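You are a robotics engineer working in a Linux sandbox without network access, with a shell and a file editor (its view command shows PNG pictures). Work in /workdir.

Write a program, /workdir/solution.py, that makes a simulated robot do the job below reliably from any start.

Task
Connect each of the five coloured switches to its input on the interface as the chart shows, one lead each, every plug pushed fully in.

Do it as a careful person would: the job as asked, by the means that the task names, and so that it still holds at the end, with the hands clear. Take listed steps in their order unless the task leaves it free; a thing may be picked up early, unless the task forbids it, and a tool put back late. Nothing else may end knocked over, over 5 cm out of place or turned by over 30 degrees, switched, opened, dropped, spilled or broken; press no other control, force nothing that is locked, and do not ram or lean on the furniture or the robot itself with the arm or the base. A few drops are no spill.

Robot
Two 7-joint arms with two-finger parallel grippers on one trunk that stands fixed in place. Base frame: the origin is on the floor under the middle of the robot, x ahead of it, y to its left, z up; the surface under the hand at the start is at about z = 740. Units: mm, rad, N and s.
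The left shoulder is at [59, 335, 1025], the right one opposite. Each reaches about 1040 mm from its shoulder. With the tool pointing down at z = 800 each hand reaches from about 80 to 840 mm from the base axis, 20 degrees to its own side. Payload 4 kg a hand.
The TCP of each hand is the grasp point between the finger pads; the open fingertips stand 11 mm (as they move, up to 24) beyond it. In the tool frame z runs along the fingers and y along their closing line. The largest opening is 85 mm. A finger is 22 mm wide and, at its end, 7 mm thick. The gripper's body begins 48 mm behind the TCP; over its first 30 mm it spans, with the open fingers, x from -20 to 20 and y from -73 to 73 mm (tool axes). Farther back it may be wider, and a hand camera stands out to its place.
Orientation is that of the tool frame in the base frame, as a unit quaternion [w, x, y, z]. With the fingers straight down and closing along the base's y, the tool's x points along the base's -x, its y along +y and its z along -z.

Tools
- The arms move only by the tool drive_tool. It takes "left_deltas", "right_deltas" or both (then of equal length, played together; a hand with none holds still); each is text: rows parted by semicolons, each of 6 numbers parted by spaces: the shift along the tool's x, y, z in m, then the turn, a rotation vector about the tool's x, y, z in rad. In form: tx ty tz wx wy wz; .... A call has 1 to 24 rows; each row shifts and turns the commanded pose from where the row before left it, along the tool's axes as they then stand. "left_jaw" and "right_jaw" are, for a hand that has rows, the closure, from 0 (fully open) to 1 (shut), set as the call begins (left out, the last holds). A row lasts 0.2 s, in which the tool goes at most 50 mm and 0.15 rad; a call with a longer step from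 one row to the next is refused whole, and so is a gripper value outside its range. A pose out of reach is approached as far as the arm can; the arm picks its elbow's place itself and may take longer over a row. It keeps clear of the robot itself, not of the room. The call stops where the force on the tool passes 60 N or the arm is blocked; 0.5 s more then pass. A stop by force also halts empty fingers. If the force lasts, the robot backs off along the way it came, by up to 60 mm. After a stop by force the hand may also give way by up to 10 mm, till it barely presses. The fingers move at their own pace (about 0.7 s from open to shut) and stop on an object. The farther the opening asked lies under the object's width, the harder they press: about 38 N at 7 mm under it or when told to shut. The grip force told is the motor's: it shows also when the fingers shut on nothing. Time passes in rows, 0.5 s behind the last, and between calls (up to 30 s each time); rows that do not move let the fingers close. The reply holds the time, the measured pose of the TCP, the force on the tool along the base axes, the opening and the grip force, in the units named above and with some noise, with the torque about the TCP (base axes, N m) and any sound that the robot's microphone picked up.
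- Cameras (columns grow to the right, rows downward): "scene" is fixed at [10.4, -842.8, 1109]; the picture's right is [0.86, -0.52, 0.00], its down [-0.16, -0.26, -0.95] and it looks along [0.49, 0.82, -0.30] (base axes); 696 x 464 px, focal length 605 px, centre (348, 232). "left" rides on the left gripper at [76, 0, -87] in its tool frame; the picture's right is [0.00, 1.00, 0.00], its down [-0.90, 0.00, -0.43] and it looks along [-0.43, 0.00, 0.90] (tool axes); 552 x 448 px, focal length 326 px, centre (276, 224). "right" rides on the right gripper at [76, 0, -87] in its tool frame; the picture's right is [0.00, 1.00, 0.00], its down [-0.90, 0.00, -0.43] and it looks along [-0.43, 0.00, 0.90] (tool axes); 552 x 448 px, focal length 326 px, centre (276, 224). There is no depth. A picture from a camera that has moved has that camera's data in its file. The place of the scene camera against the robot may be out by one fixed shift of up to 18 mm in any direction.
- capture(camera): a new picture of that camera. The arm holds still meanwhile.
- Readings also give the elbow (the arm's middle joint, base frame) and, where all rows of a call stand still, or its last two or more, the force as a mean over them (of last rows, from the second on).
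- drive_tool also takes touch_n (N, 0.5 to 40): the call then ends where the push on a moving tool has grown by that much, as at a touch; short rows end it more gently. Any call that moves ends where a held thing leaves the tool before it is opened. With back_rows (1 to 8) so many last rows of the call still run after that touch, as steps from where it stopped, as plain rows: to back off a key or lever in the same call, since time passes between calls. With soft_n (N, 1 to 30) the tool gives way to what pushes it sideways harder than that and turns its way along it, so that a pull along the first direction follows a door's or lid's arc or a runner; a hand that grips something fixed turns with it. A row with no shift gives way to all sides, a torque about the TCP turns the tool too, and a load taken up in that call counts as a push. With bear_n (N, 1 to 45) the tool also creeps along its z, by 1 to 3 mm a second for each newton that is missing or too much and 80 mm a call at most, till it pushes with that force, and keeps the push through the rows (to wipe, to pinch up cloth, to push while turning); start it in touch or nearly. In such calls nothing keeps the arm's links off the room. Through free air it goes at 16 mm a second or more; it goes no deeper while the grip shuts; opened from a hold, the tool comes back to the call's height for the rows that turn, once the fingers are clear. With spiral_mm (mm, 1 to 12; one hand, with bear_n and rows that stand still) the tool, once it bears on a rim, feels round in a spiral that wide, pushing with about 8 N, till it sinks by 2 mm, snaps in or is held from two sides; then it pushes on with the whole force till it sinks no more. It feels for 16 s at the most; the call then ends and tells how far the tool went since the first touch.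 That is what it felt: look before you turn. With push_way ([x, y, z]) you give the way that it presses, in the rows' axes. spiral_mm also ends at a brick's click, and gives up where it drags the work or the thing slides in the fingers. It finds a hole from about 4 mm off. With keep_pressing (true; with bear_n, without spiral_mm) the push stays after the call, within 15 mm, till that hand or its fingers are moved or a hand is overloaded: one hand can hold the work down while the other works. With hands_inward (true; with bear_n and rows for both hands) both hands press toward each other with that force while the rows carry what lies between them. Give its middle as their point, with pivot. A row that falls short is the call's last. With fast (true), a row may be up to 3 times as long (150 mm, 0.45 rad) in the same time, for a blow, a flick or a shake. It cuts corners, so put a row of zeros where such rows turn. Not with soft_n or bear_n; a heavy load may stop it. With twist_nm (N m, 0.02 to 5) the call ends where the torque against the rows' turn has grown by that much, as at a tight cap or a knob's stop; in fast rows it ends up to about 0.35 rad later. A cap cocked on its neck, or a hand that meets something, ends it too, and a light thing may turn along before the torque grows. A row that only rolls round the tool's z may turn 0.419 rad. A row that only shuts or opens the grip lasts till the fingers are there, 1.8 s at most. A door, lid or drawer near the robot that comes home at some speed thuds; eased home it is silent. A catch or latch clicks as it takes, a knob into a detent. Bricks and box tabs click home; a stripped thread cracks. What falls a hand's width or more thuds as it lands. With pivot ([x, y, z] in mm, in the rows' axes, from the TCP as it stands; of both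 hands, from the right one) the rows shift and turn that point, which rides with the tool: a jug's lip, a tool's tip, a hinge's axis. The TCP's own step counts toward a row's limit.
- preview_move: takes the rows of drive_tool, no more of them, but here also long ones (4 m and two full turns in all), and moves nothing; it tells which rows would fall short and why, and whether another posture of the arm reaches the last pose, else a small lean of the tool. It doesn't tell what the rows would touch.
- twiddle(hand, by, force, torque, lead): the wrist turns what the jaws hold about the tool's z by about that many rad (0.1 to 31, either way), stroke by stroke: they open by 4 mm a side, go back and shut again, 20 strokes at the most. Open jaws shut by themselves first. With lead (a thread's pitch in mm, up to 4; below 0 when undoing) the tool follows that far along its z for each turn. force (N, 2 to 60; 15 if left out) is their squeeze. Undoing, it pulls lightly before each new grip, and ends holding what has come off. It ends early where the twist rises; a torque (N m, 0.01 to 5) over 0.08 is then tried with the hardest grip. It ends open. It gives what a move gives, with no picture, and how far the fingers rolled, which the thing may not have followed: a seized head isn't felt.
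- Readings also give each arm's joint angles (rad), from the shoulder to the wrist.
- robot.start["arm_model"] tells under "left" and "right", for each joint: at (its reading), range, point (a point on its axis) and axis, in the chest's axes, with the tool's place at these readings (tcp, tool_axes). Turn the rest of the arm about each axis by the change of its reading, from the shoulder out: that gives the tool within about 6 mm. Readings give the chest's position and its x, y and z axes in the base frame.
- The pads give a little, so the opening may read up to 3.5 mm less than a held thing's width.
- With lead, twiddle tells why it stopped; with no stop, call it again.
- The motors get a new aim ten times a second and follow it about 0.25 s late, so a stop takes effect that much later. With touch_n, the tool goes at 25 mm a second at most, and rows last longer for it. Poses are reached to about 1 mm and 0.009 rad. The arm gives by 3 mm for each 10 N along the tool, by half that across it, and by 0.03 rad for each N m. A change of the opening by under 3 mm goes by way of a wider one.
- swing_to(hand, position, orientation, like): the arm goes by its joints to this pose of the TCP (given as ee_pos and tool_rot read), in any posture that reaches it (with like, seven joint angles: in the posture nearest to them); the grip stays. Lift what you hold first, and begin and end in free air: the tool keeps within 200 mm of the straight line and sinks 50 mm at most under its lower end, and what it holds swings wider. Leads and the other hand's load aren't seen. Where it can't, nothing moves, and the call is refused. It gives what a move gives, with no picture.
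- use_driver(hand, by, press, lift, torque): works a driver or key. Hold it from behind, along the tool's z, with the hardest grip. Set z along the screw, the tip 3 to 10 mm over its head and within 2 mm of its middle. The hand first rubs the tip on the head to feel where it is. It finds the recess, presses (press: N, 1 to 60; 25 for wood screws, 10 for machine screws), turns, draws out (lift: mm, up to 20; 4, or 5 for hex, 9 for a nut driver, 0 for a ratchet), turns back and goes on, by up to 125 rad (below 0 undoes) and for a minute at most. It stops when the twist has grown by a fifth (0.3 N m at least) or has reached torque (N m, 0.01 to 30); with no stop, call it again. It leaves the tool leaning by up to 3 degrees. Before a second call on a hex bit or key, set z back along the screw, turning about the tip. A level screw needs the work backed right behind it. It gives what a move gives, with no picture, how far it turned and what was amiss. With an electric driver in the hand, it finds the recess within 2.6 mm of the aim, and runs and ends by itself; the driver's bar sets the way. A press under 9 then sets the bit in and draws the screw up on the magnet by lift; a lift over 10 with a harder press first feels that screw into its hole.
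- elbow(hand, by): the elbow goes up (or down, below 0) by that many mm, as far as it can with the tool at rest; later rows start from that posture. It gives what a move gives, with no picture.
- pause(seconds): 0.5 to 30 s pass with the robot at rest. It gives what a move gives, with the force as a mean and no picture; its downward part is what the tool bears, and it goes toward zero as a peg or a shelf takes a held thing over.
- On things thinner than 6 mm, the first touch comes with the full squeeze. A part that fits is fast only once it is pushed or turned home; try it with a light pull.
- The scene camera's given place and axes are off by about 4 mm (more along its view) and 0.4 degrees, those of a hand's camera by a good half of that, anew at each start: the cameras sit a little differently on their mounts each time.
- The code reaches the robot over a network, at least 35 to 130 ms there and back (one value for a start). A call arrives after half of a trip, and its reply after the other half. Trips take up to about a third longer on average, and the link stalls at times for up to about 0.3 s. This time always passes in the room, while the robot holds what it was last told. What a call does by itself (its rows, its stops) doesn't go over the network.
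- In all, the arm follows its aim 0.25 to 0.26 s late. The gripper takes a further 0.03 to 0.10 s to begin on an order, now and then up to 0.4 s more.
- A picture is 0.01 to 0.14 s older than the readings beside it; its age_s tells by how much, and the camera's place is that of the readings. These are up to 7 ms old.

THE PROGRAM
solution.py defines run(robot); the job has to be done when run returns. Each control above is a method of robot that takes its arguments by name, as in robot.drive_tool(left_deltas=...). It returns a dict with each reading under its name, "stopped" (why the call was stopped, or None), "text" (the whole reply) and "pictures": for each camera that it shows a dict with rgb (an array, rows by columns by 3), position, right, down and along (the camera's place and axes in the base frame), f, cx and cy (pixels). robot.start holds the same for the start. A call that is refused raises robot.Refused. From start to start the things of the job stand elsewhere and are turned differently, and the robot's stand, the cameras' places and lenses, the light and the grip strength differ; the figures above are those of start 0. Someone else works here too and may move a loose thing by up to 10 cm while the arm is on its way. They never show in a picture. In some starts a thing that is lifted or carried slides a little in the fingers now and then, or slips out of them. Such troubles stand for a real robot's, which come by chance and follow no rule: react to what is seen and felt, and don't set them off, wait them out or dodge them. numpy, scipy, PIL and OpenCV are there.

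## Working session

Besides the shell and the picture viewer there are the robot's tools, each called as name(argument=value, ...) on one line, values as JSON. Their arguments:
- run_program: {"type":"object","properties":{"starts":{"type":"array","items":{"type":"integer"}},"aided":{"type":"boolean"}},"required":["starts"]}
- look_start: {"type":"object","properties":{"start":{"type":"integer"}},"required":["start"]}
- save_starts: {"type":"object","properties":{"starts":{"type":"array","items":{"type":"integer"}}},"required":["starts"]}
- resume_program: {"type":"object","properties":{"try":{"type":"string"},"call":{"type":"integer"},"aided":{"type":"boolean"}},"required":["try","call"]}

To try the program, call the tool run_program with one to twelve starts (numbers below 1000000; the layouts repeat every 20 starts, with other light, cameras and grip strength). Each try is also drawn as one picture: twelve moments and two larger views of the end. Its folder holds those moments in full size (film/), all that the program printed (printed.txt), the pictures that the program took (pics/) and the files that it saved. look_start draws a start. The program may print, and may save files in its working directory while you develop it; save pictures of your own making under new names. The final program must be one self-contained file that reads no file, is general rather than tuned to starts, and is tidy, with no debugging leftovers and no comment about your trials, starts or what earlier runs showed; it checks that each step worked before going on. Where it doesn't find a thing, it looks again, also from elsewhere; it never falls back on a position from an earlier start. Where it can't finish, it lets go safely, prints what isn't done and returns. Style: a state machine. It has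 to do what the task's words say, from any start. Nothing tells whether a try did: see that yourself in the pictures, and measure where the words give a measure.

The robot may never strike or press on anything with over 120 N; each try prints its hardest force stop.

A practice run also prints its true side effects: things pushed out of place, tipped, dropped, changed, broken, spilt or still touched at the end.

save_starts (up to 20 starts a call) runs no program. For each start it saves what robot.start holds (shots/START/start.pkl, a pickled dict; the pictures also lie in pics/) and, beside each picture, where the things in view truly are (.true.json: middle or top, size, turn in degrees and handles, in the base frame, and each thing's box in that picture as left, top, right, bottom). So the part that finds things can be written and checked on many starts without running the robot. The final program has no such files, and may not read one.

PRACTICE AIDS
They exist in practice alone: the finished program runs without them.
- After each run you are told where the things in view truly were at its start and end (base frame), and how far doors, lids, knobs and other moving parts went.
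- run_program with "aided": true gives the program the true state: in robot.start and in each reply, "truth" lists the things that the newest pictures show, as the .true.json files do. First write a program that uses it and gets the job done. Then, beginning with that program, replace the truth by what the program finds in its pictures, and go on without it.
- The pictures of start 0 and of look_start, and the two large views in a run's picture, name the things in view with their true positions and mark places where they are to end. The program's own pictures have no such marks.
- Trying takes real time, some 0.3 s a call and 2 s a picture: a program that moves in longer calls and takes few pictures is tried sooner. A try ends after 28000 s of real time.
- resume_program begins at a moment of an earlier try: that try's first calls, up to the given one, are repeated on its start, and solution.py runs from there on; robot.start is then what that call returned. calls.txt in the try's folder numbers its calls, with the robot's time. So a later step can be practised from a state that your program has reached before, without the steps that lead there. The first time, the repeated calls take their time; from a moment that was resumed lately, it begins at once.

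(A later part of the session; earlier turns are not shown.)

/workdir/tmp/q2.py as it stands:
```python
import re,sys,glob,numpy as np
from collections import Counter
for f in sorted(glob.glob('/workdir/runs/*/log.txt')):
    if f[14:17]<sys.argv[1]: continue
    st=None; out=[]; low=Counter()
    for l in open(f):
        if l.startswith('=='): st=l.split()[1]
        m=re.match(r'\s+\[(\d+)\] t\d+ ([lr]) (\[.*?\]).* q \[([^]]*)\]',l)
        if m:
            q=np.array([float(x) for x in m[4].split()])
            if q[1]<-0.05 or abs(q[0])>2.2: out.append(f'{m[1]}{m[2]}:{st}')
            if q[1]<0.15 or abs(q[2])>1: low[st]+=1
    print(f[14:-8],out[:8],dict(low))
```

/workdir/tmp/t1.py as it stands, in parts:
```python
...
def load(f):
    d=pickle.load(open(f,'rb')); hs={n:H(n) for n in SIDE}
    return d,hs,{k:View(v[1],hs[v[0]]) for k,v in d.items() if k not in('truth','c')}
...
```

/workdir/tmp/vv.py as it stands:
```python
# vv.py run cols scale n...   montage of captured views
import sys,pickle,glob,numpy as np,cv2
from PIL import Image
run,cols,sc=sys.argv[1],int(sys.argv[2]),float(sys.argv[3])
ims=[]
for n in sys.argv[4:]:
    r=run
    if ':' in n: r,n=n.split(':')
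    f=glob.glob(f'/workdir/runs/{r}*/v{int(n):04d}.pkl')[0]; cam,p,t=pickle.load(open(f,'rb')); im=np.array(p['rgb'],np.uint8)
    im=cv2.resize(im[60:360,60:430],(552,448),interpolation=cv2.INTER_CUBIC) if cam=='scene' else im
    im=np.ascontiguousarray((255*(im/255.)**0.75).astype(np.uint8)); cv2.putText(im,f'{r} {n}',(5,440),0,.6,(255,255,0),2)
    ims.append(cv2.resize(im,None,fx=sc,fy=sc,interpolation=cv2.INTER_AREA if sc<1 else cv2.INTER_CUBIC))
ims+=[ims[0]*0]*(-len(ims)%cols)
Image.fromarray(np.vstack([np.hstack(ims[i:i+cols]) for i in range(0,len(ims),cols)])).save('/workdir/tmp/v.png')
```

run_program(starts=[64,49])

```text
start 64: the program ran to its end; ended at 1400 s after 809 calls; force stops 1, the hardest at 60 N; side effects: none; picture: runs/026_start64/film.png
truly, at the start (base frame, mm): jack lead middle [378.0, 440.0, 742.0]; jack plug middle [259.0, 433.0, 746.0], turned 93.0 degrees; jack plug middle [268.0, 394.0, 746.0], turned 67.0 degrees; jack lead middle [529.0, 333.0, 742.0]; jack plug middle [412.0, 354.0, 746.0], turned 80.0 degrees; jack plug middle [412.0, 314.0, 746.0], turned 54.0 degrees; jack lead middle [435.0, 214.0, 743.0]; jack plug middle [385.0, 181.0, 746.0], turned 41.0 degrees; jack plug middle [363.0, 147.0, 746.0], turned 22.0 degrees; jack lead middle [522.0, -266.0, 744.0]; jack plug middle [400.0, -265.0, 746.0], turned 104.0 degrees; jack plug middle [418.0, -301.0, 746.0], turned 107.0 degrees; jack lead middle [544.0, -307.0, 742.0]; jack plug middle [437.0, -360.0, 746.0], turned 116.0 degrees; jack plug middle [461.0, -393.0, 746.0], turned 90.0 degrees; blue access switch middle [542.0, -105.0, 780.0], slid to -0.0 (shut 0.0, open 3.0)
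truly, at the end (base frame, mm): jack lead middle [398.0, 116.0, 774.0]; jack plug middle [418.0, 41.0, 755.0], turned 49.0 degrees; jack plug middle [377.0, 164.0, 748.0], turned -93.0 degrees; jack lead middle [409.0, -41.0, 797.0]; jack plug middle [458.0, -105.0, 775.0], turned -175.0 degrees; jack plug middle [364.0, 20.0, 785.0], turned 178.0 degrees; jack lead middle [442.0, -85.0, 780.0]; jack plug middle [364.0, -20.0, 785.0], turned -132.0 degrees; jack plug middle [458.0, -190.0, 775.0], turned 169.0 degrees; jack lead middle [362.0, 164.0, 765.0]; jack plug middle [401.0, 180.0, 746.0], turned 167.0 degrees; jack plug middle [341.0, 141.0, 746.0], turned -108.0 degrees; jack lead middle [422.0, 45.0, 829.0]; jack plug middle [418.0, -62.0, 757.0], turned 144.0 degrees; jack plug middle [458.0, 150.0, 775.0], turned 86.0 degrees; red access switch middle [542.0, 150.0, 780.0], slid to -0.0 (shut 0.0, open 3.0)
truly, parts that move: blue access switch slides from 0 (shut) to 3 (open) mm: -0 at the start, -0 to -0 on the way, -0 at the end; green access switch slides from 0 (shut) to 3 (open) mm: -0 at the start, -0 to -0 on the way, -0 at the end; yellow access switch slides from 0 (shut) to 3 (open) mm: -0 at the start, -0 to -0 on the way, -0 at the end; white access switch slides from 0 (shut) to 3 (open) mm: -0 at the start, -0 to -0 on the way, -0 at the end; red access switch slides from 0 (shut) to 3 (open) mm: -0 at the start, -0 to -0 on the way, -0 at the end
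chart: {'green': 1, 'blue': 2, 'white': 3, 'yellow': 4, 'red': 5}
find_other_end: the loose end of the white lead cannot be picked up
pick: the plug is no longer where it was
feel: the green lead's switch plug stands too high
put_down: the left hand did not get to [344. 155. 919.]
recover: the left hand did not get to [ 441.  310. 1020.]
feel: the green lead's input plug stands too high
draw_out: the left hand did not get to [364.  60. 850.]
put_down: the left hand did not get to [344. 185. 919.]
pick: the plug is no longer where it was
choose_lead: no free lead was found
choose_lead: no free lead was found
choose_lead: no free lead was found
choose_lead: no free lead was found
choose_lead: no free lead was found
choose_lead: no free lead was found
pick: the plug is no longer where it was
choose_lead: no free lead was found
pick: the plug is no longer where it was
choose_lead: no free lead was found
not done: the green lead's input plug is not fully in; the green lead's switch plug is not fully in
seated 8 calls 809 real 4311

start 49: the program ran to its end; ended at 171 s after 105 calls; force stops 0; side effects: none; picture: runs/026_start49/film.png
truly, at the start (base frame, mm): jack lead middle [518.0, 579.0, 742.0]; jack plug middle [399.0, 566.0, 746.0], turned 96.0 degrees; jack plug middle [410.0, 527.0, 746.0], turned 70.0 degrees; jack lead middle [494.0, 330.0, 742.0]; jack plug middle [376.0, 351.0, 746.0], turned 79.0 degrees; jack plug middle [376.0, 311.0, 746.0], turned 56.0 degrees; jack lead middle [558.0, 330.0, 744.0]; jack plug middle [461.0, 287.0, 746.0], turned 91.0 degrees; jack plug middle [470.0, 248.0, 746.0], turned 84.0 degrees; jack lead middle [511.0, -225.0, 742.0]; jack plug middle [395.0, -195.0, 746.0], turned 75.0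 degrees; jack plug middle [392.0, -235.0, 746.0], turned 50.0 degrees; jack lead middle [662.0, -290.0, 742.0]; jack plug middle [545.0, -267.0, 746.0], turned 78.0 degrees; jack plug middle [544.0, -307.0, 746.0], turned 53.0 degrees; white access switch middle [642.0, -90.0, 780.0], slid to -0.0 (shut 0.0, open 3.0)
truly, at the end (base frame, mm): jack lead middle [518.0, 579.0, 742.0]; jack plug middle [399.0, 566.0, 746.0], turned 96.0 degrees; jack plug middle [410.0, 527.0, 746.0], turned 70.0 degrees; jack lead middle [494.0, 330.0, 742.0]; jack plug middle [376.0, 351.0, 746.0], turned 79.0 degrees; jack plug middle [376.0, 311.0, 746.0], turned 56.0 degrees; jack lead middle [558.0, 330.0, 744.0]; jack plug middle [461.0, 287.0, 746.0], turned 91.0 degrees; jack plug middle [470.0, 248.0, 746.0], turned 84.0 degrees; jack lead middle [511.0, -225.0, 742.0]; jack plug middle [395.0, -195.0, 746.0], turned 75.0 degrees; jack plug middle [392.0, -235.0, 746.0], turned 50.0 degrees; jack lead middle [662.0, -290.0, 742.0]; jack plug middle [545.0, -267.0, 746.0], turned 78.0 degrees; jack plug middle [544.0, -307.0, 746.0], turned 53.0 degrees; green access switch middle [642.0, 80.0, 780.0], slid to -0.0 (shut 0.0, open 3.0)
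truly, parts that move: white access switch slides from 0 (shut) to 3 (open) mm: -0 at the start, -0 to -0 on the way, -0 at the end; blue access switch slides from 0 (shut) to 3 (open) mm: -0 at the start, -0 to -0 on the way, -0 at the end; yellow access switch slides from 0 (shut) to 3 (open) mm: -0 at the start, -0 to -0 on the way, -0 at the end; red access switch slides from 0 (shut) to 3 (open) mm: -0 at the start, -0 to -0 on the way, -0 at the end; green access switch slides from 0 (shut) to 3 (open) mm: -0 at the start, -0 to -0 on the way, -0 at the end
survey: the left hand did not get to [497.  18. 944.]
survey: the left hand did not get to [503.  18. 956.]
survey: the left hand did not get to [510.  18. 968.]
survey: the left hand did not get to [518.  18. 979.]
survey: the left hand did not get to [527.  17. 990.]
survey: the left hand did not get to [ 537.   18. 1000.]
survey: the left hand did not get to [ 549.   18. 1011.]
survey: the left hand did not get to [ 561.   18. 1020.]
not done: the red lead's input plug is not fully in; the red lead's switch plug is not fully in; the yellow lead's input plug is not fully in; the yellow lead's switch plug is not fully in; the green lead's input plug is not fully in; the green lead's switch plug is not fully in; the blue lead's input plug is not fully in; the blue lead's switch plug is not fully in; the white lead's input plug is not fully in; the white lead's switch plug is not fully in
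seated 0 calls 105 real 376
```

```bash
cd /workdir; python tmp/s3.py 026; python tmp/q2.py 026
```

```text
## 026_start49 !!'the left hand did not get to [497.  18. 944.]') RECOVE@13 !!'the left hand did not get to [503.  18. 956.]') RECOVE@26 !!'the left hand did not get to [510.  18. 968.]') RECOVE@39 !!'the left hand did not get to [518.  18. 979.]') RECOVE@52 !!'the left hand did not get to [527.  17. 990.]') RECOVE@65 !!'the left hand did not get to [ 537.   18. 1000.]') RECOVE@79 !!'the left hand did not get to [ 549.   18. 1011.]') RECOVE@92 !!'the left hand did not get to [ 561.   18. 1020.]')
## 026_start64
CHOOSE@19 white/in@23 t0c.49 t0c.41 t1c.23 t1c.21 t6c.28 t7c.34 hand@39 t0c.63 t0c.64 inse@52 push[0.6 0.6 -1.6]-7.3 H0.2g7.7
FIND_O@64 !!'the loose end of the white lead cannot be picked up') RECOVE@70 UNPLUG@72 <[78] heard: pop> PUT_DO@78
CHOOSE@88 white/in@92 t0c.45 t1c.45 t1c.23 t6c.33 t6c.23 t8c.25 hand@108 t2c.66 inse@119 push[0.6 0.3 -1.9]-7.4 H0.2g7.9
FIND_O@131 white/sw@135 t3c.41 t4c.42 t4c.43 t5c.44 t5c.24 t9c.35 hand@144 t7c.64 t7c.62 inse@157 push[3. 0.4 -1.4]-8.4 H0.6g7.5
CHOOSE@169 blue/in@173 t0c.40 t1c.41 t2c.41 t6c.28 t7c.22 t8c.24 hand@188 t2c.57 t2c.57 inse@200 push[0.6 0.5 -1.4]-7.3 H0.3g7.5
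FIND_O@212 CABLE-4.6 blue/sw@224 t0c.21 t1c.42 t1c.43 t0c.44 t1c.45 t1c.45 hand@233 t0c.65 inse@244 push[0.7 0.2 -1.5]-7.5 H0.6g7.8
CHOOSE@257 green/in@261 t0c.47 t1c.48 t1c.39 t2c.41 t3c.41 t4c.40 hand@276 t3c.65 inse@287 push[0.6 0.5 -2.1]-8.5 H0.6g7.8
FIND_O@300 CABLE3.2 green/sw@312 !!'the plug is no longer where it was') RECOVE@314
FIND_O@317 green/sw@321 t1c.43 t1c.44 t1c.44 t1c.46 t1c.47 t1c.44 hand@330 t0c.56 t0c.42 inse@342 push[0.7 0.4 -1.]-7.2 H0.6g7.9
CHOOSE@355 yellow/in@363 t1c.43 t2c.44 t2c.44 t7c.38 t9c.29 t9c.24 hand@379 t5c.55 t4c.54 inse@391 push[0.6 0.2 -1.8]-7.6 H0.2g7.8
FIND_O@403 yellow/sw@407 t1c.38 t2c.40 t4c.42 t4c.31 t5c.33 t9c.34 hand@417 t6c.55 t7c.54 inse@430 push[0.7 0.2 -1.4]-7.1 H0.8g8.2
CHOOSE@443 red/in@447 t1c.48 t2c.47 t2c.47 t6c.39 t7c.23 t9c.24 hand@463 t1c.57 t0c.52 inse@475 push[0.1 0.5 -2.1]-8.1 H0.4g7.7
FIND_O@488 red/sw@492 t0c.46 t2c.46 t2c.45 t6c.36 t7c.25 t8c.26 hand@502 t1c.58 t0c.33 inse@514 push[0.4 0.3 -1.5]-7.4 H0.7g8.4
INSPEC@528 FEEL@533 H2.5g8.4 !!"the green lead's switch plug stands too high") RECOVE@545 UNPLUG@547 <[554] heard: pop> PUT_DO@554 <[555] force on the tool passed its limit at 60 N > !!'the left hand did not get to [344. 155. 919.]') RECOVE@555 <[557] blocked> !!'the left hand did not get to [ 441.  310. 1020.]') RECOVE@557 <[560] heard: pop> FEEL@561 H3.8g8.0 !!"the green lead's input plug stands too high") RECOVE@572 UNPLUG@574 <[580] left the> !!'the left hand did not get to [364.  60. 850.]') RECOVE@580 PUT_DO@582 <[584] left the> !!'the left hand did not get to [344. 185. 919.]') RECOVE@584 PUT_DO@585
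CHOOSE@591 green/in@599 t1c.12 t2c.12 t4c.16 t5c.13 t10c.14 t10c.10 !!'the plug is no longer where it was') RECOVE@603
CHOOSE@607 !!'no free lead was found') RECOVE@615
CHOOSE@617 !!'no free lead was found') RECOVE@637
CHOOSE@639 !!'no free lead was found') RECOVE@659
CHOOSE@661 !!'no free lead was found') RECOVE@681
CHOOSE@683 !!'no free lead was found') RECOVE@703
CHOOSE@705 !!'no free lead was found') RECOVE@725
CHOOSE@727 green/in@737 t1c.13 t2c.17 t3c.17 t5c.18 t10c.16 t9c.09 !!'the plug is no longer where it was') RECOVE@741
CHOOSE@744 !!'no free lead was found') RECOVE@764
CHOOSE@767 green/in@781 !!'the plug is no longer where it was') RECOVE@783
CHOOSE@787 !!'no free lead was found') PUT_DO@807
026_start49 ['1l:survey', '11l:survey', '12l:survey', '13l:survey', '14l:survey', '24l:survey', '25l:survey', '26l:survey'] {'survey': 41}
026_start64 [] {'survey': 1, 'measure': 5, 'put_down': 3, 'pick': 5, 'hand_over': 4, 'seat': 2, 'feel': 1, 'unplug': 1, 'draw_out': 1, 'recover': 5, 'choose_lead': 2}
```

```bash
cd /workdir && sed -n 1,32p runs/026_start49/log.txt | cut -c1-200; echo; sed -n '/== inspect/,/@591 /p' runs/026_start64/log.txt | cut -c1-230
```

```text
== survey @0 real 0 None None held None spot None
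  [1] t2 l [ 450.3  420.7 1059.4] F [-0.2 -0.4 -0.5] gap 85.0 0 q [ 2.  -0.6  1.7  1.6  0.6  1.5  1.8]   
  [2] t3 r [ 437.1   -0.6 1089. ] F [ 0.8  0.  -0.3] gap 85.1 0 q [ 0.4  0.5 -0.6  1.2  0.3  1.5  2.2]   
  [3] capture right
  [4] t5 r [500.7 135.4 948.8] F [0.6 0.3 0.2] gap 85.1 0 q [ 0.7  0.8 -0.5  1.   0.5  1.3  2. ]   
  [5] capture right
  [6] t8 r [505.7 -24.9 931.3] F [0.1 0.1 0.5] gap 85.1 0 q [ 0.1  0.6 -0.5  1.6 -0.2  0.8  1.3]   
  [7] capture right
  [8] t11 r [422.8   7.3 911.5] F [0.1 0.  0. ] gap 85.1 0 q [ 1.7  0.7  1.1  1.9 -0.6  0.7 -0.3]   
  [9] capture right
  [10] t14 r [ 450.9 -322.1 1039.3] F [ 0.7 -0.8 -0.1] gap 85.1 0 q [ 0.2  0.2  0.2  1.6 -0.   1.3  1.6]   
  [11] t16 l [492.1  32.8 947. ] F [-0.2 -0.3  0.1] gap 85.0 0 q [ 3.1 -1.   1.6  1.6  1.2  1.5  1.6]   
  [12] t17 l [493.6  33.6 947.4] F [ 0.  -0.6  0.4] gap 85.0 0 q [ 3.1 -1.   1.6  1.6  1.2  1.5  1.6]   
  [13] t18 l [494.2  32.4 947.4] F [-0.4  1.2  0.2] gap 85.0 0 q [ 3.1 -1.   1.6  1.6  1.2  1.5  1.6]   
  !! Trouble('the left hand did not get to [497.  18. 944.]')
== recover @13 real 37 None None held None spot None
== survey @13 real 37 None None held None spot None
  [14] t20 l [ 453.2  416.6 1062.2] F [-0.1 -0.3  0.1] gap 85.0 0 q [ 2.  -0.8  1.3  1.6  0.8  1.7  1.5]   
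  [15] t22 r [ 440.2    4.  1066.4] F [ 1.2 -0.9  0.7] gap 85.1 0 q [ 0.6  0.4 -0.2  1.3  0.2  1.4  2.3]   
  [16] capture right
  [17] t24 r [503.6 136.3 955.4] F [-0.6 -0.2  0. ] gap 85.1 0 q [ 0.8  0.8 -0.2  0.9  0.3  1.3  2.2]   
  [18] capture right
  [19] t27 r [509.5 -42.6 936.2] F [ 0.3 -0.2  0.4] gap 85.1 0 q [ 0.2  0.5 -0.2  1.6 -0.5  0.9  1.6]   
  [20] capture right
  [21] t30 r [413.3   7.4 921.6] F [-0.4  0.   0.5] gap 85.1 0 q [ 1.7  0.7  1.2  1.9 -0.5  0.7 -0.4]   
  [22] capture right
  [23] t33 r [ 450.8 -325.  1041. ] F [ 0.7 -0.2 -0.6] gap 85.1 0 q [ 0.2  0.2  0.2  1.6 -0.1  1.3  1.6]   
  [24] t35 l [499.7  36.1 960.2] F [ 0.4 -0.8 -0.3] gap 85.0 0 q [ 3.1 -1.   1.6  1.5  1.1  1.6  1.7]   
  [25] t36 l [501.7  36.9 960.1] F [-0.9  0.   0.6] gap 85.0 0 q [ 3.1 -1.   1.6  1.5  1.1  1.6  1.7]   
  [26] t36 l [502.4  36.8 960.2] F [-0.5 -0.2  0.8] gap 85.0 0 q [ 3.1 -1.   1.6  1.5  1.1  1.6  1.7]   
  !! Trouble('the left hand did not get to [503.  18. 956.]')
== recover @26 real 80 None None held None spot None

== inspect @528 real 3016 red input held (array([-0.1,  0. , 36.3]), np.float64(0.4)) spot [ 404.  -340.4  746. ]
  [529] t876 r [ 434.  -419.7 1020.4] F [0.3 0.2 0.1] gap 34.5 0 q [-0.3  0.2 -0.1  1.7  0.   1.2  1.8]   
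  [530] t879 l [351.5 -91.6 935.2] F [ 0.  -0.9  0.1] gap 24.1 0 q [ 0.9  0.5 -0.5  1.7  0.9  1.   1.3]   
  [531] capture left
  [532] t880 l [350.2  48.2 938.1] F [-1.1 -0.5 -0.4] gap 24.1 0 q [ 0.7  0.3 -0.5  2.1  0.8  0.8  1.4]   
  [533] capture left
== feel @533 real 3030 green input held (array([-0.1,  0. , 36.3]), np.float64(0.4)) spot None
  [534] t882 r [ 434.8 -420.7 1020.1] F [0.3 0.2 0.1] gap 34.5 0 q [-0.3  0.2 -0.1  1.7  0.   1.2  1.8]   
  [535] t886 l [459.  -19.2 970.6] F [ 0.   0.4 -0.5] gap 24.1 0 q [ 0.8  0.6  0.1  1.3 -0.   1.3 -0.7]   
  [536] t888 l [457.7 -19.4 829.5] F [ 0.4  0.2 -0.5] gap 24.1 0 q [ 0.8  0.7  0.1  1.5 -0.1  0.9 -0.7]   
  [537] t889 l [458.2 -19.7 817.7] F [-0.4  0.5  0.3] gap 24.1 0 q [ 0.8  0.8  0.1  1.5 -0.1  0.9 -0.7] {'touch_n': 8}  
  [538] t890 l [457.9 -20.5 818. ] F [0.6 0.6 0.7] gap 24.7 0 q [ 0.8  0.8  0.1  1.5 -0.1  0.9 -0.7]   
  [539] t891 l [458.  -20.2 818.1] F [ 1.5  1.2 -0.3] gap 9.1 5 q [ 0.8  0.8  0.1  1.5 -0.1  0.9 -0.7]   
  press green switch left [ 2.1 -0.7  2.5] g 8.4 F 6.8
  [540] t893 l [460.1 -21.1 814. ] F [1.3 2.  6.8] gap 8.4 4 q [ 0.8  0.8  0.1  1.5 -0.1  0.9 -0.7] {'bear_n': 8.0}  
  [541] t895 l [460.  -21.1 814.5] F [-0.1  0.1  0.2] gap 24.0 0 q [ 0.8  0.8  0.1  1.5 -0.1  0.9 -0.7]   
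  [542] t896 l [488.4 -19.8 818.7] F [ 0.5 -0.1  0.1] gap 24.0 0 q [ 0.7  0.8  0.1  1.4 -0.1  0.9 -0.6]   
  [543] t899 l [490.1 -20.6 966.5] F [-0.3  0.4 -0.1] gap 24.0 0 q [ 0.7  0.6  0.1  1.2 -0.   1.3 -0.7]   
  [544] t901 l [ 440.9  311.6 1019.7] F [ 0.3  0.3 -1.2] gap 24.0 0 q [-0.9  0.7 -1.6  1.7  0.7  1.5  0.8]   
  [545] t906 l [ 441.1  309.7 1019.1] F [ 0.  -0.4  0.3] gap 24.0 0 q [-0.1  0.2 -0.1  1.7  0.   1.2  1.5]   
  !! Trouble("the green lead's switch plug stands too high")
== recover @545 real 3129 green input held (array([-0.1,  0. , 36.3]), np.float64(0.4)) spot None
  [546] t906 l [ 441.7  309.7 1020.3] F [0.4 0.  0.1] gap 24.0 0 q [-0.1  0.2 -0.1  1.7  0.   1.2  1.5]   
  [547] t907 r [ 444.2 -350.9 1020.2] F [-0.4 -0.4  0. ] gap 34.5 0 q [-0.2  0.2 -0.2  1.7  0.   1.2  1.6]   
== unplug @547 real 3132 green input held (array([-0.1,  0. , 36.3]), np.float64(0.4)) spot None
  [548] t908 r [ 435.1 -420.8 1019.9] F [ 0.5 -0.1 -1. ] gap 34.5 0 q [-0.3  0.2 -0.1  1.7  0.   1.2  1.8]   
  [549] t911 l [458.5 -18.1 970. ] F [-0.8 -0.8 -0.5] gap 24.0 0 q [ 1.3  0.8  1.2  1.3 -0.7  1.5 -0.2]   
  [550] t914 l [457.8 -22.4 829. ] F [ 1.1  0.  -1. ] gap 24.0 0 q [ 1.3  1.   1.   1.5 -0.9  1.2 -0.1]   
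  [551] t915 l [458.6 -20.5 830. ] F [-0.1  0.1 -0.3] gap 24.0 0 q [ 1.3  1.   1.   1.5 -0.9  1.2 -0.1]   
  [552] t917 l [457.1 -20.2 799.2] F [ 0.5 -0.6  0.7] gap 24.3 0 q [ 1.3  1.   1.   1.6 -0.9  1.1 -0. ] {'touch_n': 8}  
  [553] t917 l [458.4 -20.4 799. ] F [0.2 0.9 2.3] gap 12.0 23 q [ 1.3  1.   1.   1.5 -0.9  1.1 -0. ]   
== draw_out @553 real 3175 green input held (array([ 0. ,  0. , 34.3]), np.float64(0.0)) spot None
  [554] t920 l [457.7 -20.5 849. ] F [ 0.3 -0.4 -1.1] gap 12.0 23 q [ 1.3  0.9  1.1  1.5 -0.8  1.2 -0.1]   ['heard: pop']
== put_down @554 real 3201 green switch held (array([ 0. ,  0. , 34.3]), np.float64(0.0)) spot None
  [555] t922 l [416.   38.9 875.2] F [-1.2 -1.8 -0.6] gap 29.5 11 q [ 1.5  1.   1.3  1.5 -0.7  1.4 -0.7]  stopped in row 7 (left hand): the force on the tool passed its limit at 60 N (the readings are from after the  ['heard: thud
  !! Trouble('the left hand did not get to [344. 155. 919.]')
== recover @555 real 3222 green switch held (array([ 0. ,  0. , 34.3]), np.float64(0.0)) spot None
  [556] t923 l [413.1  19.9 927.4] F [ -4.   -7.2 -11. ] gap 2.6 23 q [ 1.5  0.9  1.3  1.4 -0.6  1.5 -0.7]   
  [557] t924 l [400.3  30.6 936.5] F [-2.3 -7.2 -1.4] gap 2.3 22 q [ 1.3  0.6  0.9  1.6 -0.5  1.3 -0.4]  stopped in row 4 (left hand): the arm was blocked; the commanded pose is now the measured one ['heard: pop, pop']
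  !! Trouble('the left hand did not get to [ 441.  310. 1020.]')
== recover @557 real 3263 green switch held (array([ 0. ,  0. , 34.3]), np.float64(0.0)) spot None
  [558] t926 l [397.9  27.6 933.2] F [-1.1 -0.3  0.8] gap 26.4 0 q [ 1.3  0.6  0.9  1.6 -0.5  1.3 -0.4]   
  [559] t927 l [404.   31.  997.2] F [-0.1  0.   0.2] gap 26.4 0 q [ 1.3  0.5  0.9  1.5 -0.4  1.4 -0.4]   
  [560] t930 l [ 440.3  310.1 1018.1] F [-0.5 -2.3 -0.8] gap 26.4 0 q [-0.1  0.2 -0.1  1.7  0.   1.2  1.5]   ['heard: pop']
  [561] t931 r [ 444.1 -349.3 1020.7] F [-0.4  0.9  0.2] gap 34.5 0 q [-0.2  0.2 -0.2  1.7  0.   1.2  1.6]   
== feel @561 real 3316 green switch held (array([ 0. ,  0. , 34.3]), np.float64(0.0)) spot None
  [562] t932 r [ 434.4 -420.7 1018.7] F [0.6 0.8 0.1] gap 34.5 0 q [-0.3  0.2 -0.1  1.7  0.   1.2  1.8]   
  [563] t934 l [365.5  61.  968.6] F [ 0.4 -0.5 -0.8] gap 24.5 0 q [ 0.3  0.4 -0.5  1.7  0.2  1.1  2.2]   
  [564] t937 l [364.3  59.2 839.6] F [0.1 0.7 0.7] gap 24.5 0 q [ 0.4  0.6 -0.5  1.9  0.4  0.7  2.1]   
  [565] t938 l [364.2  59.  828.2] F [-0.5  0.2  0.7] gap 24.5 0 q [ 0.4  0.6 -0.5  1.9  0.4  0.7  2.1] {'touch_n': 8}  
  [566] t939 l [364.4  58.9 828.5] F [-0.1  0.8 -0.9] gap 24.5 0 q [ 0.4  0.6 -0.5  1.9  0.4  0.7  2.1]   
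  [567] t941 l [364.   60.2 829. ] F [2.  1.9 1.6] gap 8.0 2 q [ 0.4  0.6 -0.5  1.9  0.4  0.7  2.1]   
  press green input left [ 0.6 -0.3  3.8] g 8.0 F 7.8
  [568] t943 l [364.5  59.3 825.8] F [0.9 2.2 7.8] gap 8.0 2 q [ 0.4  0.6 -0.5  1.9  0.4  0.7  2. ] {'bear_n': 8.0}  
  [569] t945 l [364.6  59.9 827.1] F [-0.3 -0.3 -0.3] gap 23.8 0 q [ 0.4  0.6 -0.5  1.9  0.4  0.7  2. ]   
  [570] t947 l [330.6  59.1 830.4] F [0.6 0.6 0.4] gap 23.8 0 q [ 0.5  0.5 -0.5  2.   0.4  0.7  2. ]   
  [571] t948 l [332.3  60.2 968.9] F [ 0.9 -0.2  0.4] gap 23.8 0 q [ 0.3  0.3 -0.6  1.8  0.2  1.1  2.1]   
  [572] t950 l [ 442.3  309.9 1019.5] F [-0.5 -1.1 -0.1] gap 23.8 0 q [-0.1  0.2 -0.2  1.7  0.   1.2  1.5]   
  !! Trouble("the green lead's input plug stands too high")
== recover @572 real 3425 green switch held (array([ 0. ,  0. , 34.3]), np.float64(0.0)) spot None
  [573] t951 l [ 440.7  309.1 1019.3] F [1.1 0.5 0. ] gap 23.8 0 q [-0.1  0.2 -0.2  1.7  0.   1.2  1.5]   
  [574] t952 r [ 444.1 -351.  1019.1] F [-0.1 -0.5 -0.8] gap 34.5 0 q [-0.2  0.2 -0.2  1.7  0.   1.2  1.6]   
== unplug @574 real 3430 green switch held (array([ 0. ,  0. , 34.3]), np.float64(0.0)) spot None
  [575] t952 r [ 435.  -420.8 1020.5] F [-0.9 -0.7 -0.6] gap 34.5 0 q [-0.3  0.2 -0.1  1.7  0.   1.2  1.8]   
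  [576] t955 l [364.5  61.2 970.8] F [ 0.2 -1.5  0.7] gap 23.8 0 q [ 0.3  0.4 -0.6  1.7  0.2  1.1  2.2]   
  [577] t957 l [363.2  59.5 839.1] F [ 0.1 -0.3  0.7] gap 23.8 0 q [ 0.4  0.6 -0.5  1.9  0.4  0.7  2.1]   
  [578] t960 l [363.4  58.5 809.5] F [-0.3  0.5 -0.3] gap 23.8 0 q [ 0.4  0.6 -0.4  2.   0.4  0.7  2. ] {'touch_n': 8}  
  [579] t961 l [364.1  60.9 809.6] F [0.2 3.4 3.6] gap 12.3 21 q [ 0.4  0.6 -0.4  2.   0.4  0.7  2. ]   
== draw_out @579 real 3473 green switch held (array([ 0. ,  0. , 34.3]), np.float64(0.0)) spot None
  [580] t963 l [362.8  58.  829.8] F [0.1 0.4 0.3] gap 12.3 22 q [ 0.4  0.6 -0.5  1.9  0.4  0.7  2.1]  stopped in row 5 (left hand): the held thing left the tool; the commanded pose is now the measured one ['heard: pop', 'stopped 
  !! Trouble('the left hand did not get to [364.  60. 850.]')
== recover @580 real 3483 green switch held (array([ 0. ,  0. , 34.3]), np.float64(0.0)) spot None
  [581] t964 r [ 444.5 -349.7 1018.9] F [-0.3  0.2 -0.5] gap 34.5 0 q [-0.2  0.2 -0.2  1.7  0.   1.2  1.6]   
  [582] t965 l [362.4  57.3 920.1] F [ 0.1 -1.  -1. ] gap 12.3 23 q [ 0.3  0.4 -0.6  1.8  0.3  1.   2.1]   
== draw_out @582 real 3502 green switch held (array([ 0. ,  0. , 34.3]), np.float64(0.0)) spot None
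== put_down @582 real 3502 green input held (array([ 0. ,  0. , 34.3]), np.float64(0.0)) spot None
  [583] t971 l [351.8 134.2 919. ] F [-0.2  0.4  0.3] gap 12.3 22 q [ 1.   0.5  0.2  1.8  0.2  1.2 -0.6]   
  [584] t972 l [350.2 144.6 919.5] F [ 0.7  0.4 -0.5] gap 12.3 23 q [ 1.1  0.5  0.3  1.8  0.2  1.3 -1. ]  stopped in row 5 (left hand): the held thing left the tool; the commanded pose is now the measured one ['stopped in row 5 (l
  !! Trouble('the left hand did not get to [344. 185. 919.]')
== recover @584 real 3539 green input held (array([ 0. ,  0. , 34.3]), np.float64(0.0)) spot None
  [585] t973 r [ 444.5 -350.1 1018.9] F [-0.1  0.4 -1.1] gap 34.5 0 q [-0.2  0.2 -0.2  1.7  0.   1.2  1.6]   
== put_down @585 real 3543 green input held (array([ 0. ,  0. , 34.3]), np.float64(0.0)) spot None
  [586] t978 l [349.4 144.3 825.1] F [-0.2 -0.8 -0.4] gap 12.3 23 q [ 1.1  0.7  0.3  1.9  0.2  1.  -1. ] {'touch_n': 3}  
  [587] t981 l [349.3 144.5 784.5] F [-0.5  0.  -0.3] gap 12.3 23 q [ 1.1  0.8  0.3  1.9  0.2  0.9 -1. ] {'touch_n': 3} stopped in row 12 (left hand): the force on the tool changed by as much as was asked; the commanded pose now l
  [588] t982 l [349.3 144.3 784.6] F [-0.3 -0.3  0. ] gap 35.0 0 q [ 1.1  0.8  0.3  1.9  0.2  0.9 -1. ]   
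  [589] t984 l [351.2 145.4 970.8] F [-0.6  0.5 -0.4] gap 35.0 0 q [ 1.1  0.4  0.3  1.7  0.2  1.4 -0.9]   
  [590] t987 l [ 441.1  308.5 1020.3] F [ 0.  -0.4 -1.1] gap 35.0 0 q [-0.8  0.4 -1.1  1.7  0.4  1.3  1.1]   
  [591] t990 l [ 441.3  309.4 1020. ] F [-0.3  1.1 -0.3] gap 35.0 0 q [-0.1  0.2 -0.1  1.7  0.   1.2  1.5]   
== choose_lead @591 real 3592 green input held (array([ 0. ,  0. , 34.3]), np.float64(0.0)) spot None
```

```bash
cd /workdir && python tmp/vv.py 026_start64 2 1.5 531 533 66 314; python - <<'E'
import pickle
s=pickle.load(open('/workdir/shots/9/start.pkl','rb'))
for k in ('left_ee_pos','left_joint angles','right_ee_pos','right_joint angles'): print(k,s[k])
import glob
for f in sorted(glob.glob('/workdir/shots/*/start.pkl'),key=lambda f:int(f.split('/')[3])):
    s=pickle.load(open(f,'rb')); print(f.split('/')[3],s['left_ee_pos'],[round(x,1) for x in s['left_joint angles']],s['right_ee_pos'],[round(x,1) for x in s['right_joint angles']])
E
```

```text
left_ee_pos [534.5, 463.7, 992.6]
left_joint angles [0.251, 0.583, 0.902, 1.428, -0.459, 1.351, -2.473]
right_ee_pos [375.7, -19.2, 1096.3]
right_joint angles [0.787, 0.312, 0.019, 1.321, -0.005, 1.508, 2.372]
0 [494.7, 225.3, 1041.6] [-0.2, 0.4, -0.7, 1.4, 0.3, 1.4, 2.7] [450.5, -91.9, 1064.8] [0.3, 0.4, -0.4, 1.3, 0.1, 1.4, 2.5]
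1 [436.7, 323.0, 1053.9] [-0.7, 0.3, -1.0, 1.6, 0.2, 1.4, 2.9] [375.6, -25.1, 1000.4] [0.7, 0.4, -0.0, 1.6, 0.0, 1.2, 2.4]
2 [483.9, 247.4, 1012.5] [-0.1, 0.4, -0.5, 1.6, 0.2, 1.3, 2.8] [430.4, -161.9, 1053.6] [-0.1, 0.3, -0.8, 1.5, 0.2, 1.4, 2.5]
3 [509.4, 365.8, 1009.8] [0.5, 0.5, 0.9, 1.5, -0.4, 1.3, -2.7] [373.7, -43.1, 1044.3] [0.6, 0.3, -0.1, 1.5, 0.0, 1.3, 2.4]
4 [468.4, 275.6, 1011.4] [2.4, -0.9, 1.4, 1.7, 0.8, 1.6, 2.2] [532.7, -106.6, 1016.9] [0.1, 0.6, -0.6, 1.2, 0.3, 1.4, 2.5]
5 [511.7, 182.5, 1044.3] [-0.1, 0.5, -0.7, 1.3, 0.3, 1.4, 2.6] [507.5, -194.2, 1018.2] [-0.2, 0.5, -0.9, 1.4, 0.4, 1.4, 2.5]
6 [493.5, 227.6, 1028.8] [-0.1, 0.4, -0.5, 1.5, 0.2, 1.3, 2.7] [501.9, -208.8, 998.3] [-0.3, 0.5, -0.9, 1.5, 0.4, 1.3, 2.5]
7 [526.6, 340.6, 1004.5] [-0.7, 0.7, -1.1, 1.4, 0.6, 1.4, 2.7] [442.2, -126.0, 1095.1] [0.1, 0.3, -0.6, 1.3, 0.2, 1.5, 2.5]
8 [522.1, 150.1, 988.6] [-0.0, 0.6, -0.7, 1.4, 0.4, 1.3, 2.5] [459.1, -291.2, 1019.6] [-0.8, 0.7, -1.5, 1.6, 0.7, 1.5, 2.3]
9 [534.5, 463.7, 992.6] [0.3, 0.6, 0.9, 1.4, -0.5, 1.4, -2.5] [375.7, -19.2, 1096.3] [0.8, 0.3, 0.0, 1.3, -0.0, 1.5, 2.4]
10 [505.4, 289.9, 993.7] [-0.6, 0.6, -1.2, 1.5, 0.6, 1.4, 2.5] [441.9, -126.7, 1055.4] [0.0, 0.4, -0.7, 1.4, 0.2, 1.4, 2.4]
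11 [557.4, 328.7, 988.2] [-0.6, 0.8, -1.2, 1.4, 0.7, 1.5, 2.6] [518.0, -164.7, 1041.5] [-0.1, 0.5, -0.8, 1.3, 0.4, 1.4, 2.5]
12 [508.7, 366.4, 994.3] [0.5, 0.5, 0.9, 1.6, -0.4, 1.3, -2.7] [451.8, -85.0, 1037.2] [0.2, 0.4, -0.5, 1.4, 0.2, 1.4, 2.4]
13 [451.6, 302.9, 1076.4] [-0.8, 0.7, -1.6, 1.5, 0.7, 1.7, 2.4] [525.8, -137.2, 996.2] [0.1, 0.6, -0.5, 1.3, 0.3, 1.3, 2.5]
14 [457.8, 292.7, 1059.1] [-0.7, 0.5, -1.2, 1.5, 0.4, 1.4, 2.6] [532.7, -108.5, 1005.7] [0.1, 0.6, -0.5, 1.2, 0.3, 1.4, 2.5]
15 [489.3, 236.3, 1011.6] [-0.3, 0.4, -0.7, 1.5, 0.3, 1.3, 2.7] [525.0, -140.1, 1006.2] [0.0, 0.6, -0.7, 1.3, 0.4, 1.4, 2.5]
16 [491.4, 232.0, 990.5] [-0.2, 0.5, -0.7, 1.6, 0.3, 1.2, 2.6] [492.9, -228.7, 994.2] [-0.4, 0.6, -1.1, 1.5, 0.5, 1.3, 2.4]
17 [504.8, 200.2, 1012.5] [-0.2, 0.5, -0.7, 1.4, 0.3, 1.3, 2.6] [521.7, -252.1, 989.2] [-0.4, 0.6, -0.9, 1.5, 0.5, 1.3, 2.6]
18 [539.2, 319.8, 999.1] [-0.5, 0.6, -1.0, 1.4, 0.5, 1.4, 2.7] [434.2, -150.9, 1059.3] [-0.1, 0.3, -0.7, 1.5, 0.2, 1.4, 2.5]
19 [523.6, 328.9, 1060.6] [0.6, 0.5, 1.1, 1.4, -0.4, 1.5, -2.7] [509.4, -189.6, 999.6] [-0.2, 0.6, -0.9, 1.4, 0.4, 1.3, 2.5]
```

View /workdir/tmp/v.png

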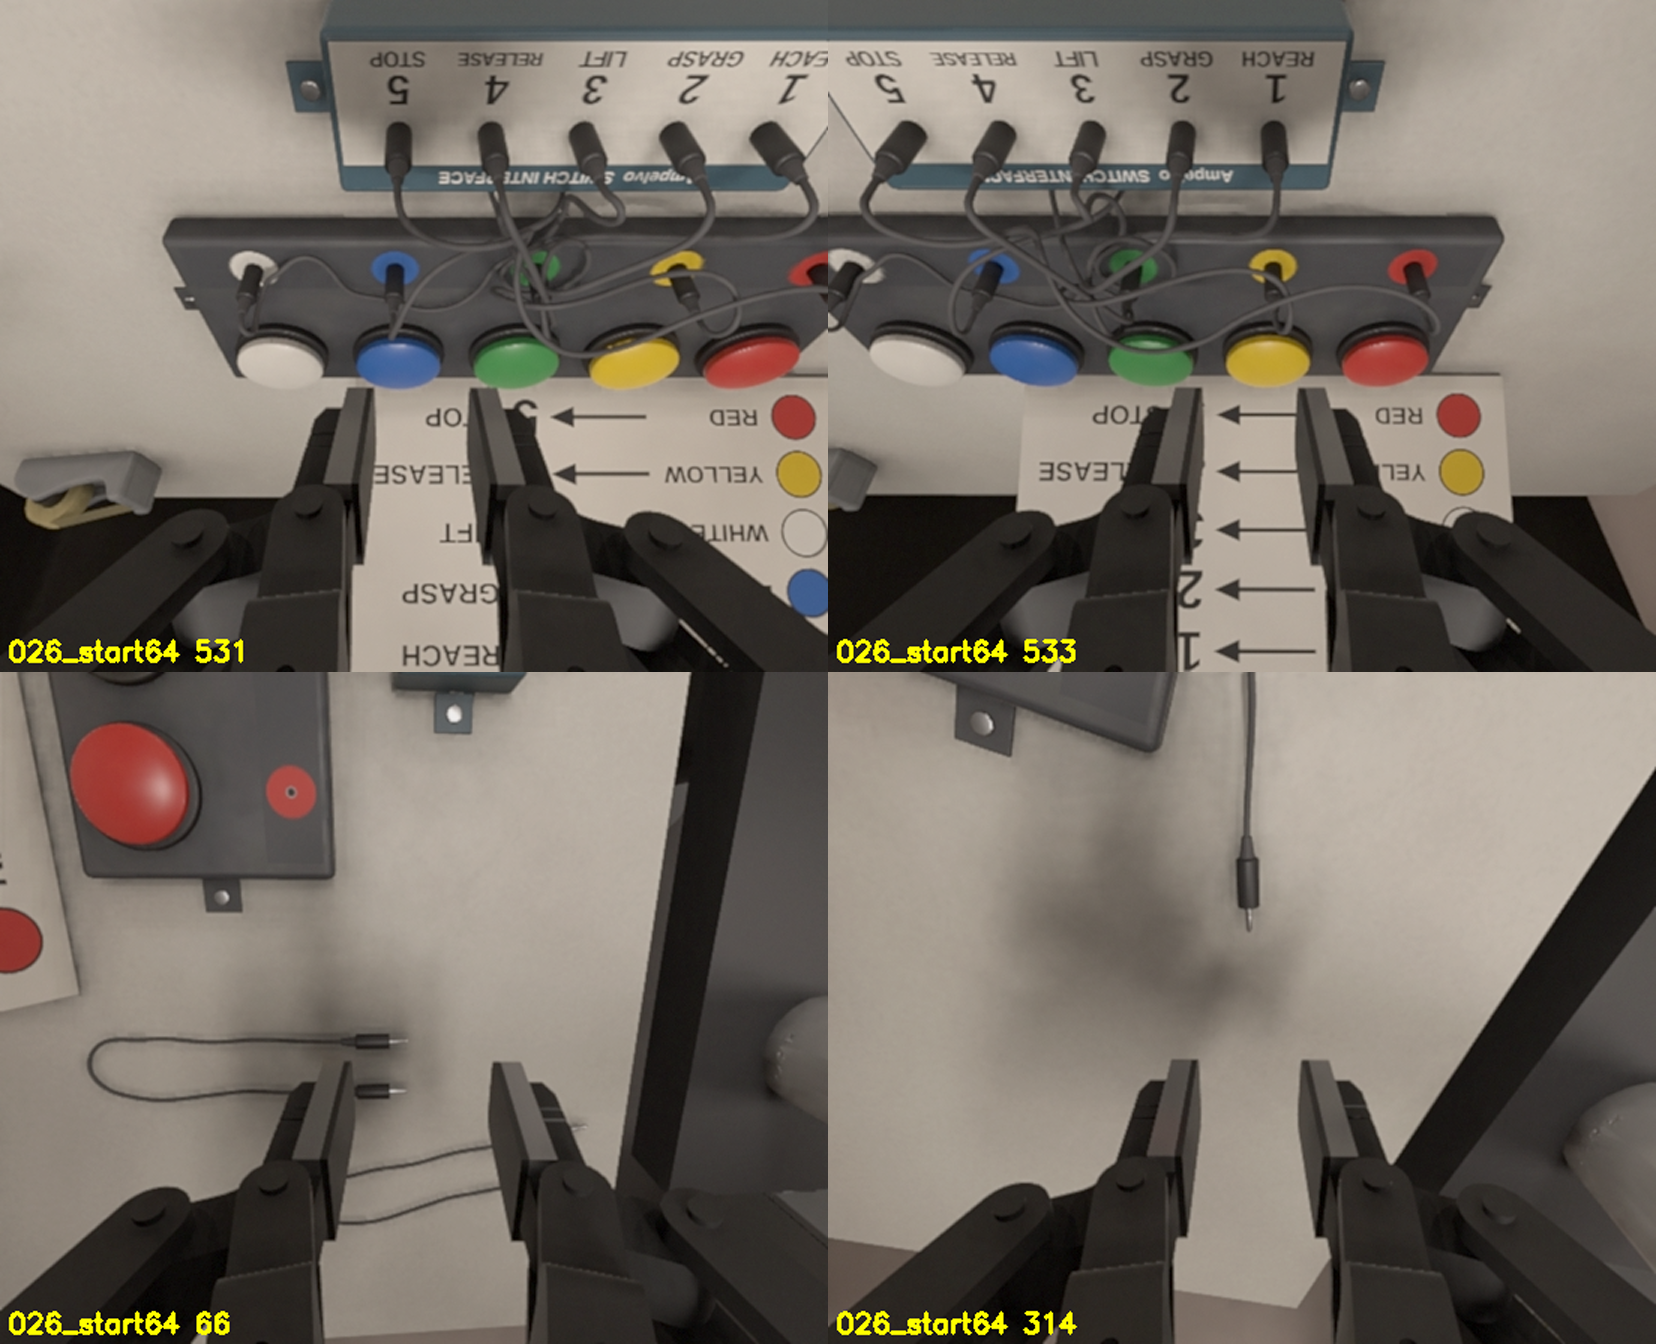

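```bash
cd /workdir && sed -n '/== lay_out @33/,/== recover @70/p' runs/026_start64/log.txt | cut -c1-200 | grep -v fit; python tmp/vv.py 026_start64 3 1 36 68 70 105 133 214; grep "^==" runs/026_start64/log.txt | awk '{print $2,$3,$5}' | head -90 | tr '\n' ';'
```

```text
== lay_out @33 real 133 white input held (array([ 0.1,  0. , 19. ]), np.float64(-90.1)) spot None
  [34] t56 l [ 373.8  188.3 1204.4] F [-0.3  0.2 -0.8] gap 11.8 23 q [ 0.4  0.2  0.   1.1 -0.   2.   0.1]   
  [35] t58 l [ 441.9  420.9 1205. ] F [-0.9  0.1 -0.2] gap 11.8 23 q [-0.   0.2  0.3  1.1 -0.1  1.8  0.3]   
  [36] capture left
  [37] t63 l [ 391.6  284.4 1204.2] F [ 0.3 -0.3 -0.5] gap 11.8 23 q [ 0.1  0.2 -0.1  1.1  0.   2.   1.6]   
  [38] t64 l [ 392.7  284.2 1159.5] F [-0.2  0.2  0.8] gap 11.8 22 q [ 0.1  0.2 -0.1  1.3  0.   1.8  1.6]   
  [39] t67 l [362.1  92.  950.4] F [-0.1  0.1  0.9] gap 11.8 22 q [ 0.5  0.3 -0.2  1.8  0.1  1.   1. ]   
== hand_over @39 real 195 white input held (array([ 0.1,  0. , 19. ]), np.float64(-90.1)) spot [384.  229.6 746. ]
  [40] t69 l [380.2 102.8 933.1] F [ 0.6 -0.1  0.5] gap 11.8 23 q [-0.5  0.5 -0.6  2.2 -0.9  0.7  2.2]   
  [41] t71 r [381.3  11.6 994.5] F [0.1 0.8 0. ] gap 35.5 0 q [-0.1  0.3 -0.5  2.  -0.9  0.7  1.8]   
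  [42] t72 r [380.8  64.2 947.1] F [0.  0.  0.5] gap 35.5 0 q [ 0.   0.5 -0.6  2.  -1.   0.5  1.9]   
  [43] t73 r [380.8  61.7 946.9] F [ 0.5 -0.2  0.4] gap 35.5 0 q [ 0.   0.5 -0.6  2.  -1.   0.5  1.9]   
  [44] t74 r [380.   63.3 946.9] F [-0.9 -0.4  0.1] gap 12.0 23 q [ 0.   0.5 -0.6  2.  -1.   0.4  1.9]   
  [45] t76 l [379.5 102.3 933.7] F [ 0.1  0.5 -0.1] gap 35.5 0 q [-0.5  0.5 -0.6  2.2 -0.9  0.7  2.2]   
  [46] t77 l [379.8 138.5 969.8] F [0.7 0.4 1.2] gap 35.5 0 q [-0.6  0.3 -0.6  2.1 -0.8  0.9  2.1]   
== measure @46 real 245 white input held (array([-0.9,  0. , 37.5]), np.float64(-0.1)) spot [384.  229.6 746. ]
  [47] t80 r [379.4  62.5 946.3] F [ 0.2 -0.5 -0.5] gap 12.0 23 q [-0.2  0.7 -1.1  2.  -0.2  0.2  2.7]   
  [48] t82 l [377.8 166.6 914.6] F [-1.4  0.2  0.2] gap 35.5 0 q [-0.6  0.7 -0.5  2.1 -0.8  1.   2.2]   
  [49] capture left
  [50] t83 l [384.4 162.  944.3] F [-0.3  0.1  0. ] gap 35.5 0 q [-0.3  0.4 -0.4  2.  -0.5  1.   1.8]   
  [51] capture left
  [52] t85 l [ 442.1  310.  1020.9] F [-0.1 -0.2  0. ] gap 35.5 0 q [-0.2  0.2 -0.3  1.7  0.1  1.2  1.4]   
== insert @52 real 286 white input held (array([-1.3, -0. , 36. ]), np.float64(0.2)) spot [384.  229.6 746. ]
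  [53] t87 r [362.7 -20.9 921.1] F [-1.2 -0.1 -0.1] gap 12.0 23 q [ 0.4  0.5 -0.5  1.7  0.3  1.   2.1]   
  [54] t88 r [361.8 -19.7 828.1] F [ 0.2 -1.1  0.2] gap 12.0 23 q [ 0.5  0.6 -0.4  1.9  0.4  0.7  2. ]   
  push face-socket [ 0.6  0.6 -1.6] True ['h: [0.1, 0.0, -7.3]']
  [55] t93 r [363.1 -20.  808.9] F [ 0.9  0.1 -0.3] gap 12.0 23 q [ 0.5  0.7 -0.4  1.9  0.4  0.7  2. ] {'bear_n': 20.0} stopped in row 2 (right hand): it sank and bears again, or is held from two side
== seat @55 real 327 white input held (array([-1.3, -0. , 36. ]), np.float64(0.2)) spot [384.  229.6 746. ]
  [56] t94 r [363.  -20.  808.9] F [0.1 0.7 0.3] gap 24.9 0 q [ 0.5  0.7 -0.4  1.9  0.4  0.7  2. ]   
  [57] t95 r [331.9 -20.2 828.5] F [-0.1 -0.2  0.5] gap 24.9 0 q [ 0.5  0.6 -0.5  1.9  0.4  0.7  1.9]   
  [58] t97 r [363.4 -19.9 827.9] F [-0.3  0.7 -0.4] gap 24.9 0 q [ 0.5  0.6 -0.5  1.8  0.4  0.8  2. ]   
  [59] t98 r [363.6 -20.2 828.8] F [ 1.6 -0.6  0.2] gap 7.7 0 q [ 0.5  0.6 -0.5  1.8  0.4  0.8  2. ]   
  press white input right [0.6 0.5 0.2] g 7.7 F 8.9
  [60] t100 r [364.6 -19.9 822.4] F [-1.7 -0.9  8.9] gap 7.7 1 q [ 0.5  0.6 -0.5  1.9  0.4  0.7  2. ] {'bear_n': 8.0}  
  [61] t102 r [364.4 -20.1 822.6] F [-0.8 -0.7 -0.2] gap 23.5 0 q [ 0.5  0.6 -0.5  1.9  0.4  0.7  2. ]   
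  [62] t103 r [332.1 -19.5 830.9] F [-0.4 -0.1  0.3] gap 23.5 0 q [ 0.5  0.6 -0.5  1.9  0.4  0.7  1.9]   
  [63] t105 r [332.3 -20.1 967.9] F [-0.6 -0.2 -0.7] gap 23.5 0 q [ 0.4  0.4 -0.6  1.7  0.2  1.1  2.1]   
  [64] t108 r [ 445.8 -349.4 1018.3] F [ 1.1 -0.7  0.1] gap 23.5 0 q [-0.2  0.2 -0.1  1.7  0.   1.2  1.6]   
== find_other_end @64 real 376 white switch held (array([-1.3, -0. , 36. ]), np.float64(0.2)) spot [384.  229.6 746. ]
  [65] t109 l [400.1 249.2 986.4] F [ 0.2  0.1 -0.8] gap 35.5 0 q [-0.2  0.2 -0.3  1.8 -0.1  1.1  1.5]   
  [66] capture left
  [67] t111 l [337.5  91.6 985.5] F [-0.1  0.5 -0.4] gap 35.5 0 q [ 0.3  0.3 -0.5  1.7  0.   1.3  0.8]   
  [68] capture left
  [69] t115 l [384.  377.  980.1] F [0.3 0.2 0. ] gap 35.5 0 q [-0.5  0.2 -0.2  1.9 -0.1  1.2  1.9]   
  [70] capture left
  !! Trouble('the loose end of the white lead cannot be picked up')
== recover @70 real 396 white switch held (array([-1.3, -0. , 36. ]), np.float64(0.2)) spot None
survey @0 0;read_plan @17 62;choose_lead @19 77;clear_socket @21 87;pick @23 94;lay_out @33 133;hand_over @39 195;measure @46 245;insert @52 286;seat @55 327;find_other_end @64 376;recover @70 396;unplug @72 403;draw_out @77 423;put_down @78 431;choose_lead @88 525;clear_socket @90 530;pick @92 537;lay_out @102 579;hand_over @108 635;measure @115 675;insert @119 704;seat @122 739;find_other_end @131 780;clear_socket @133 785;pick @135 792;hand_over @144 821;measure @151 859;insert @157 903;seat @160 960;choose_lead @169 1018;clear_socket @171 1023;pick @173 1030;lay_out @182 1062;hand_over @188 1113;measure @194 1148;insert @200 1196;seat @203 1234;find_other_end @212 1265;clear_socket @214 1270;pick @224 1317;hand_over @233 1345;measure @240 1376;insert @244 1410;seat @247 1454;choose_lead @257 1492;clear_socket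 @259 1497;pick @261 1503;lay_out @270 1533;hand_over @276 1590;measure @283 1622;insert @287 1673;seat @291 1710;find_other_end @300 1750;clear_socket @302 1755;pick @312 1806;recover @314 1813;find_other_end @317 1821;clear_socket @319 1825;pick @321 1831;hand_over @330 1857;measure @336 1899;insert @342 1932;seat @345 1975;choose_lead @355 2027;clear_socket @361 2047;pick @363 2055;lay_out @373 2096;hand_over @379 2159;measure @385 2189;insert @391 2226;seat @394 2266;find_other_end @403 2300;clear_socket @405 2305;pick @407 2311;hand_over @417 2344;measure @424 2374;insert @430 2420;seat @434 2469;choose_lead @443 2514;clear_socket @445 2519;pick @447 2525;lay_out @457 2560;hand_over @463 2626;measure @469 2664;insert @475 2703;seat @479 2744;find_other_end @488 2785;clear_socket @490 2790;pick @492 2796;
```

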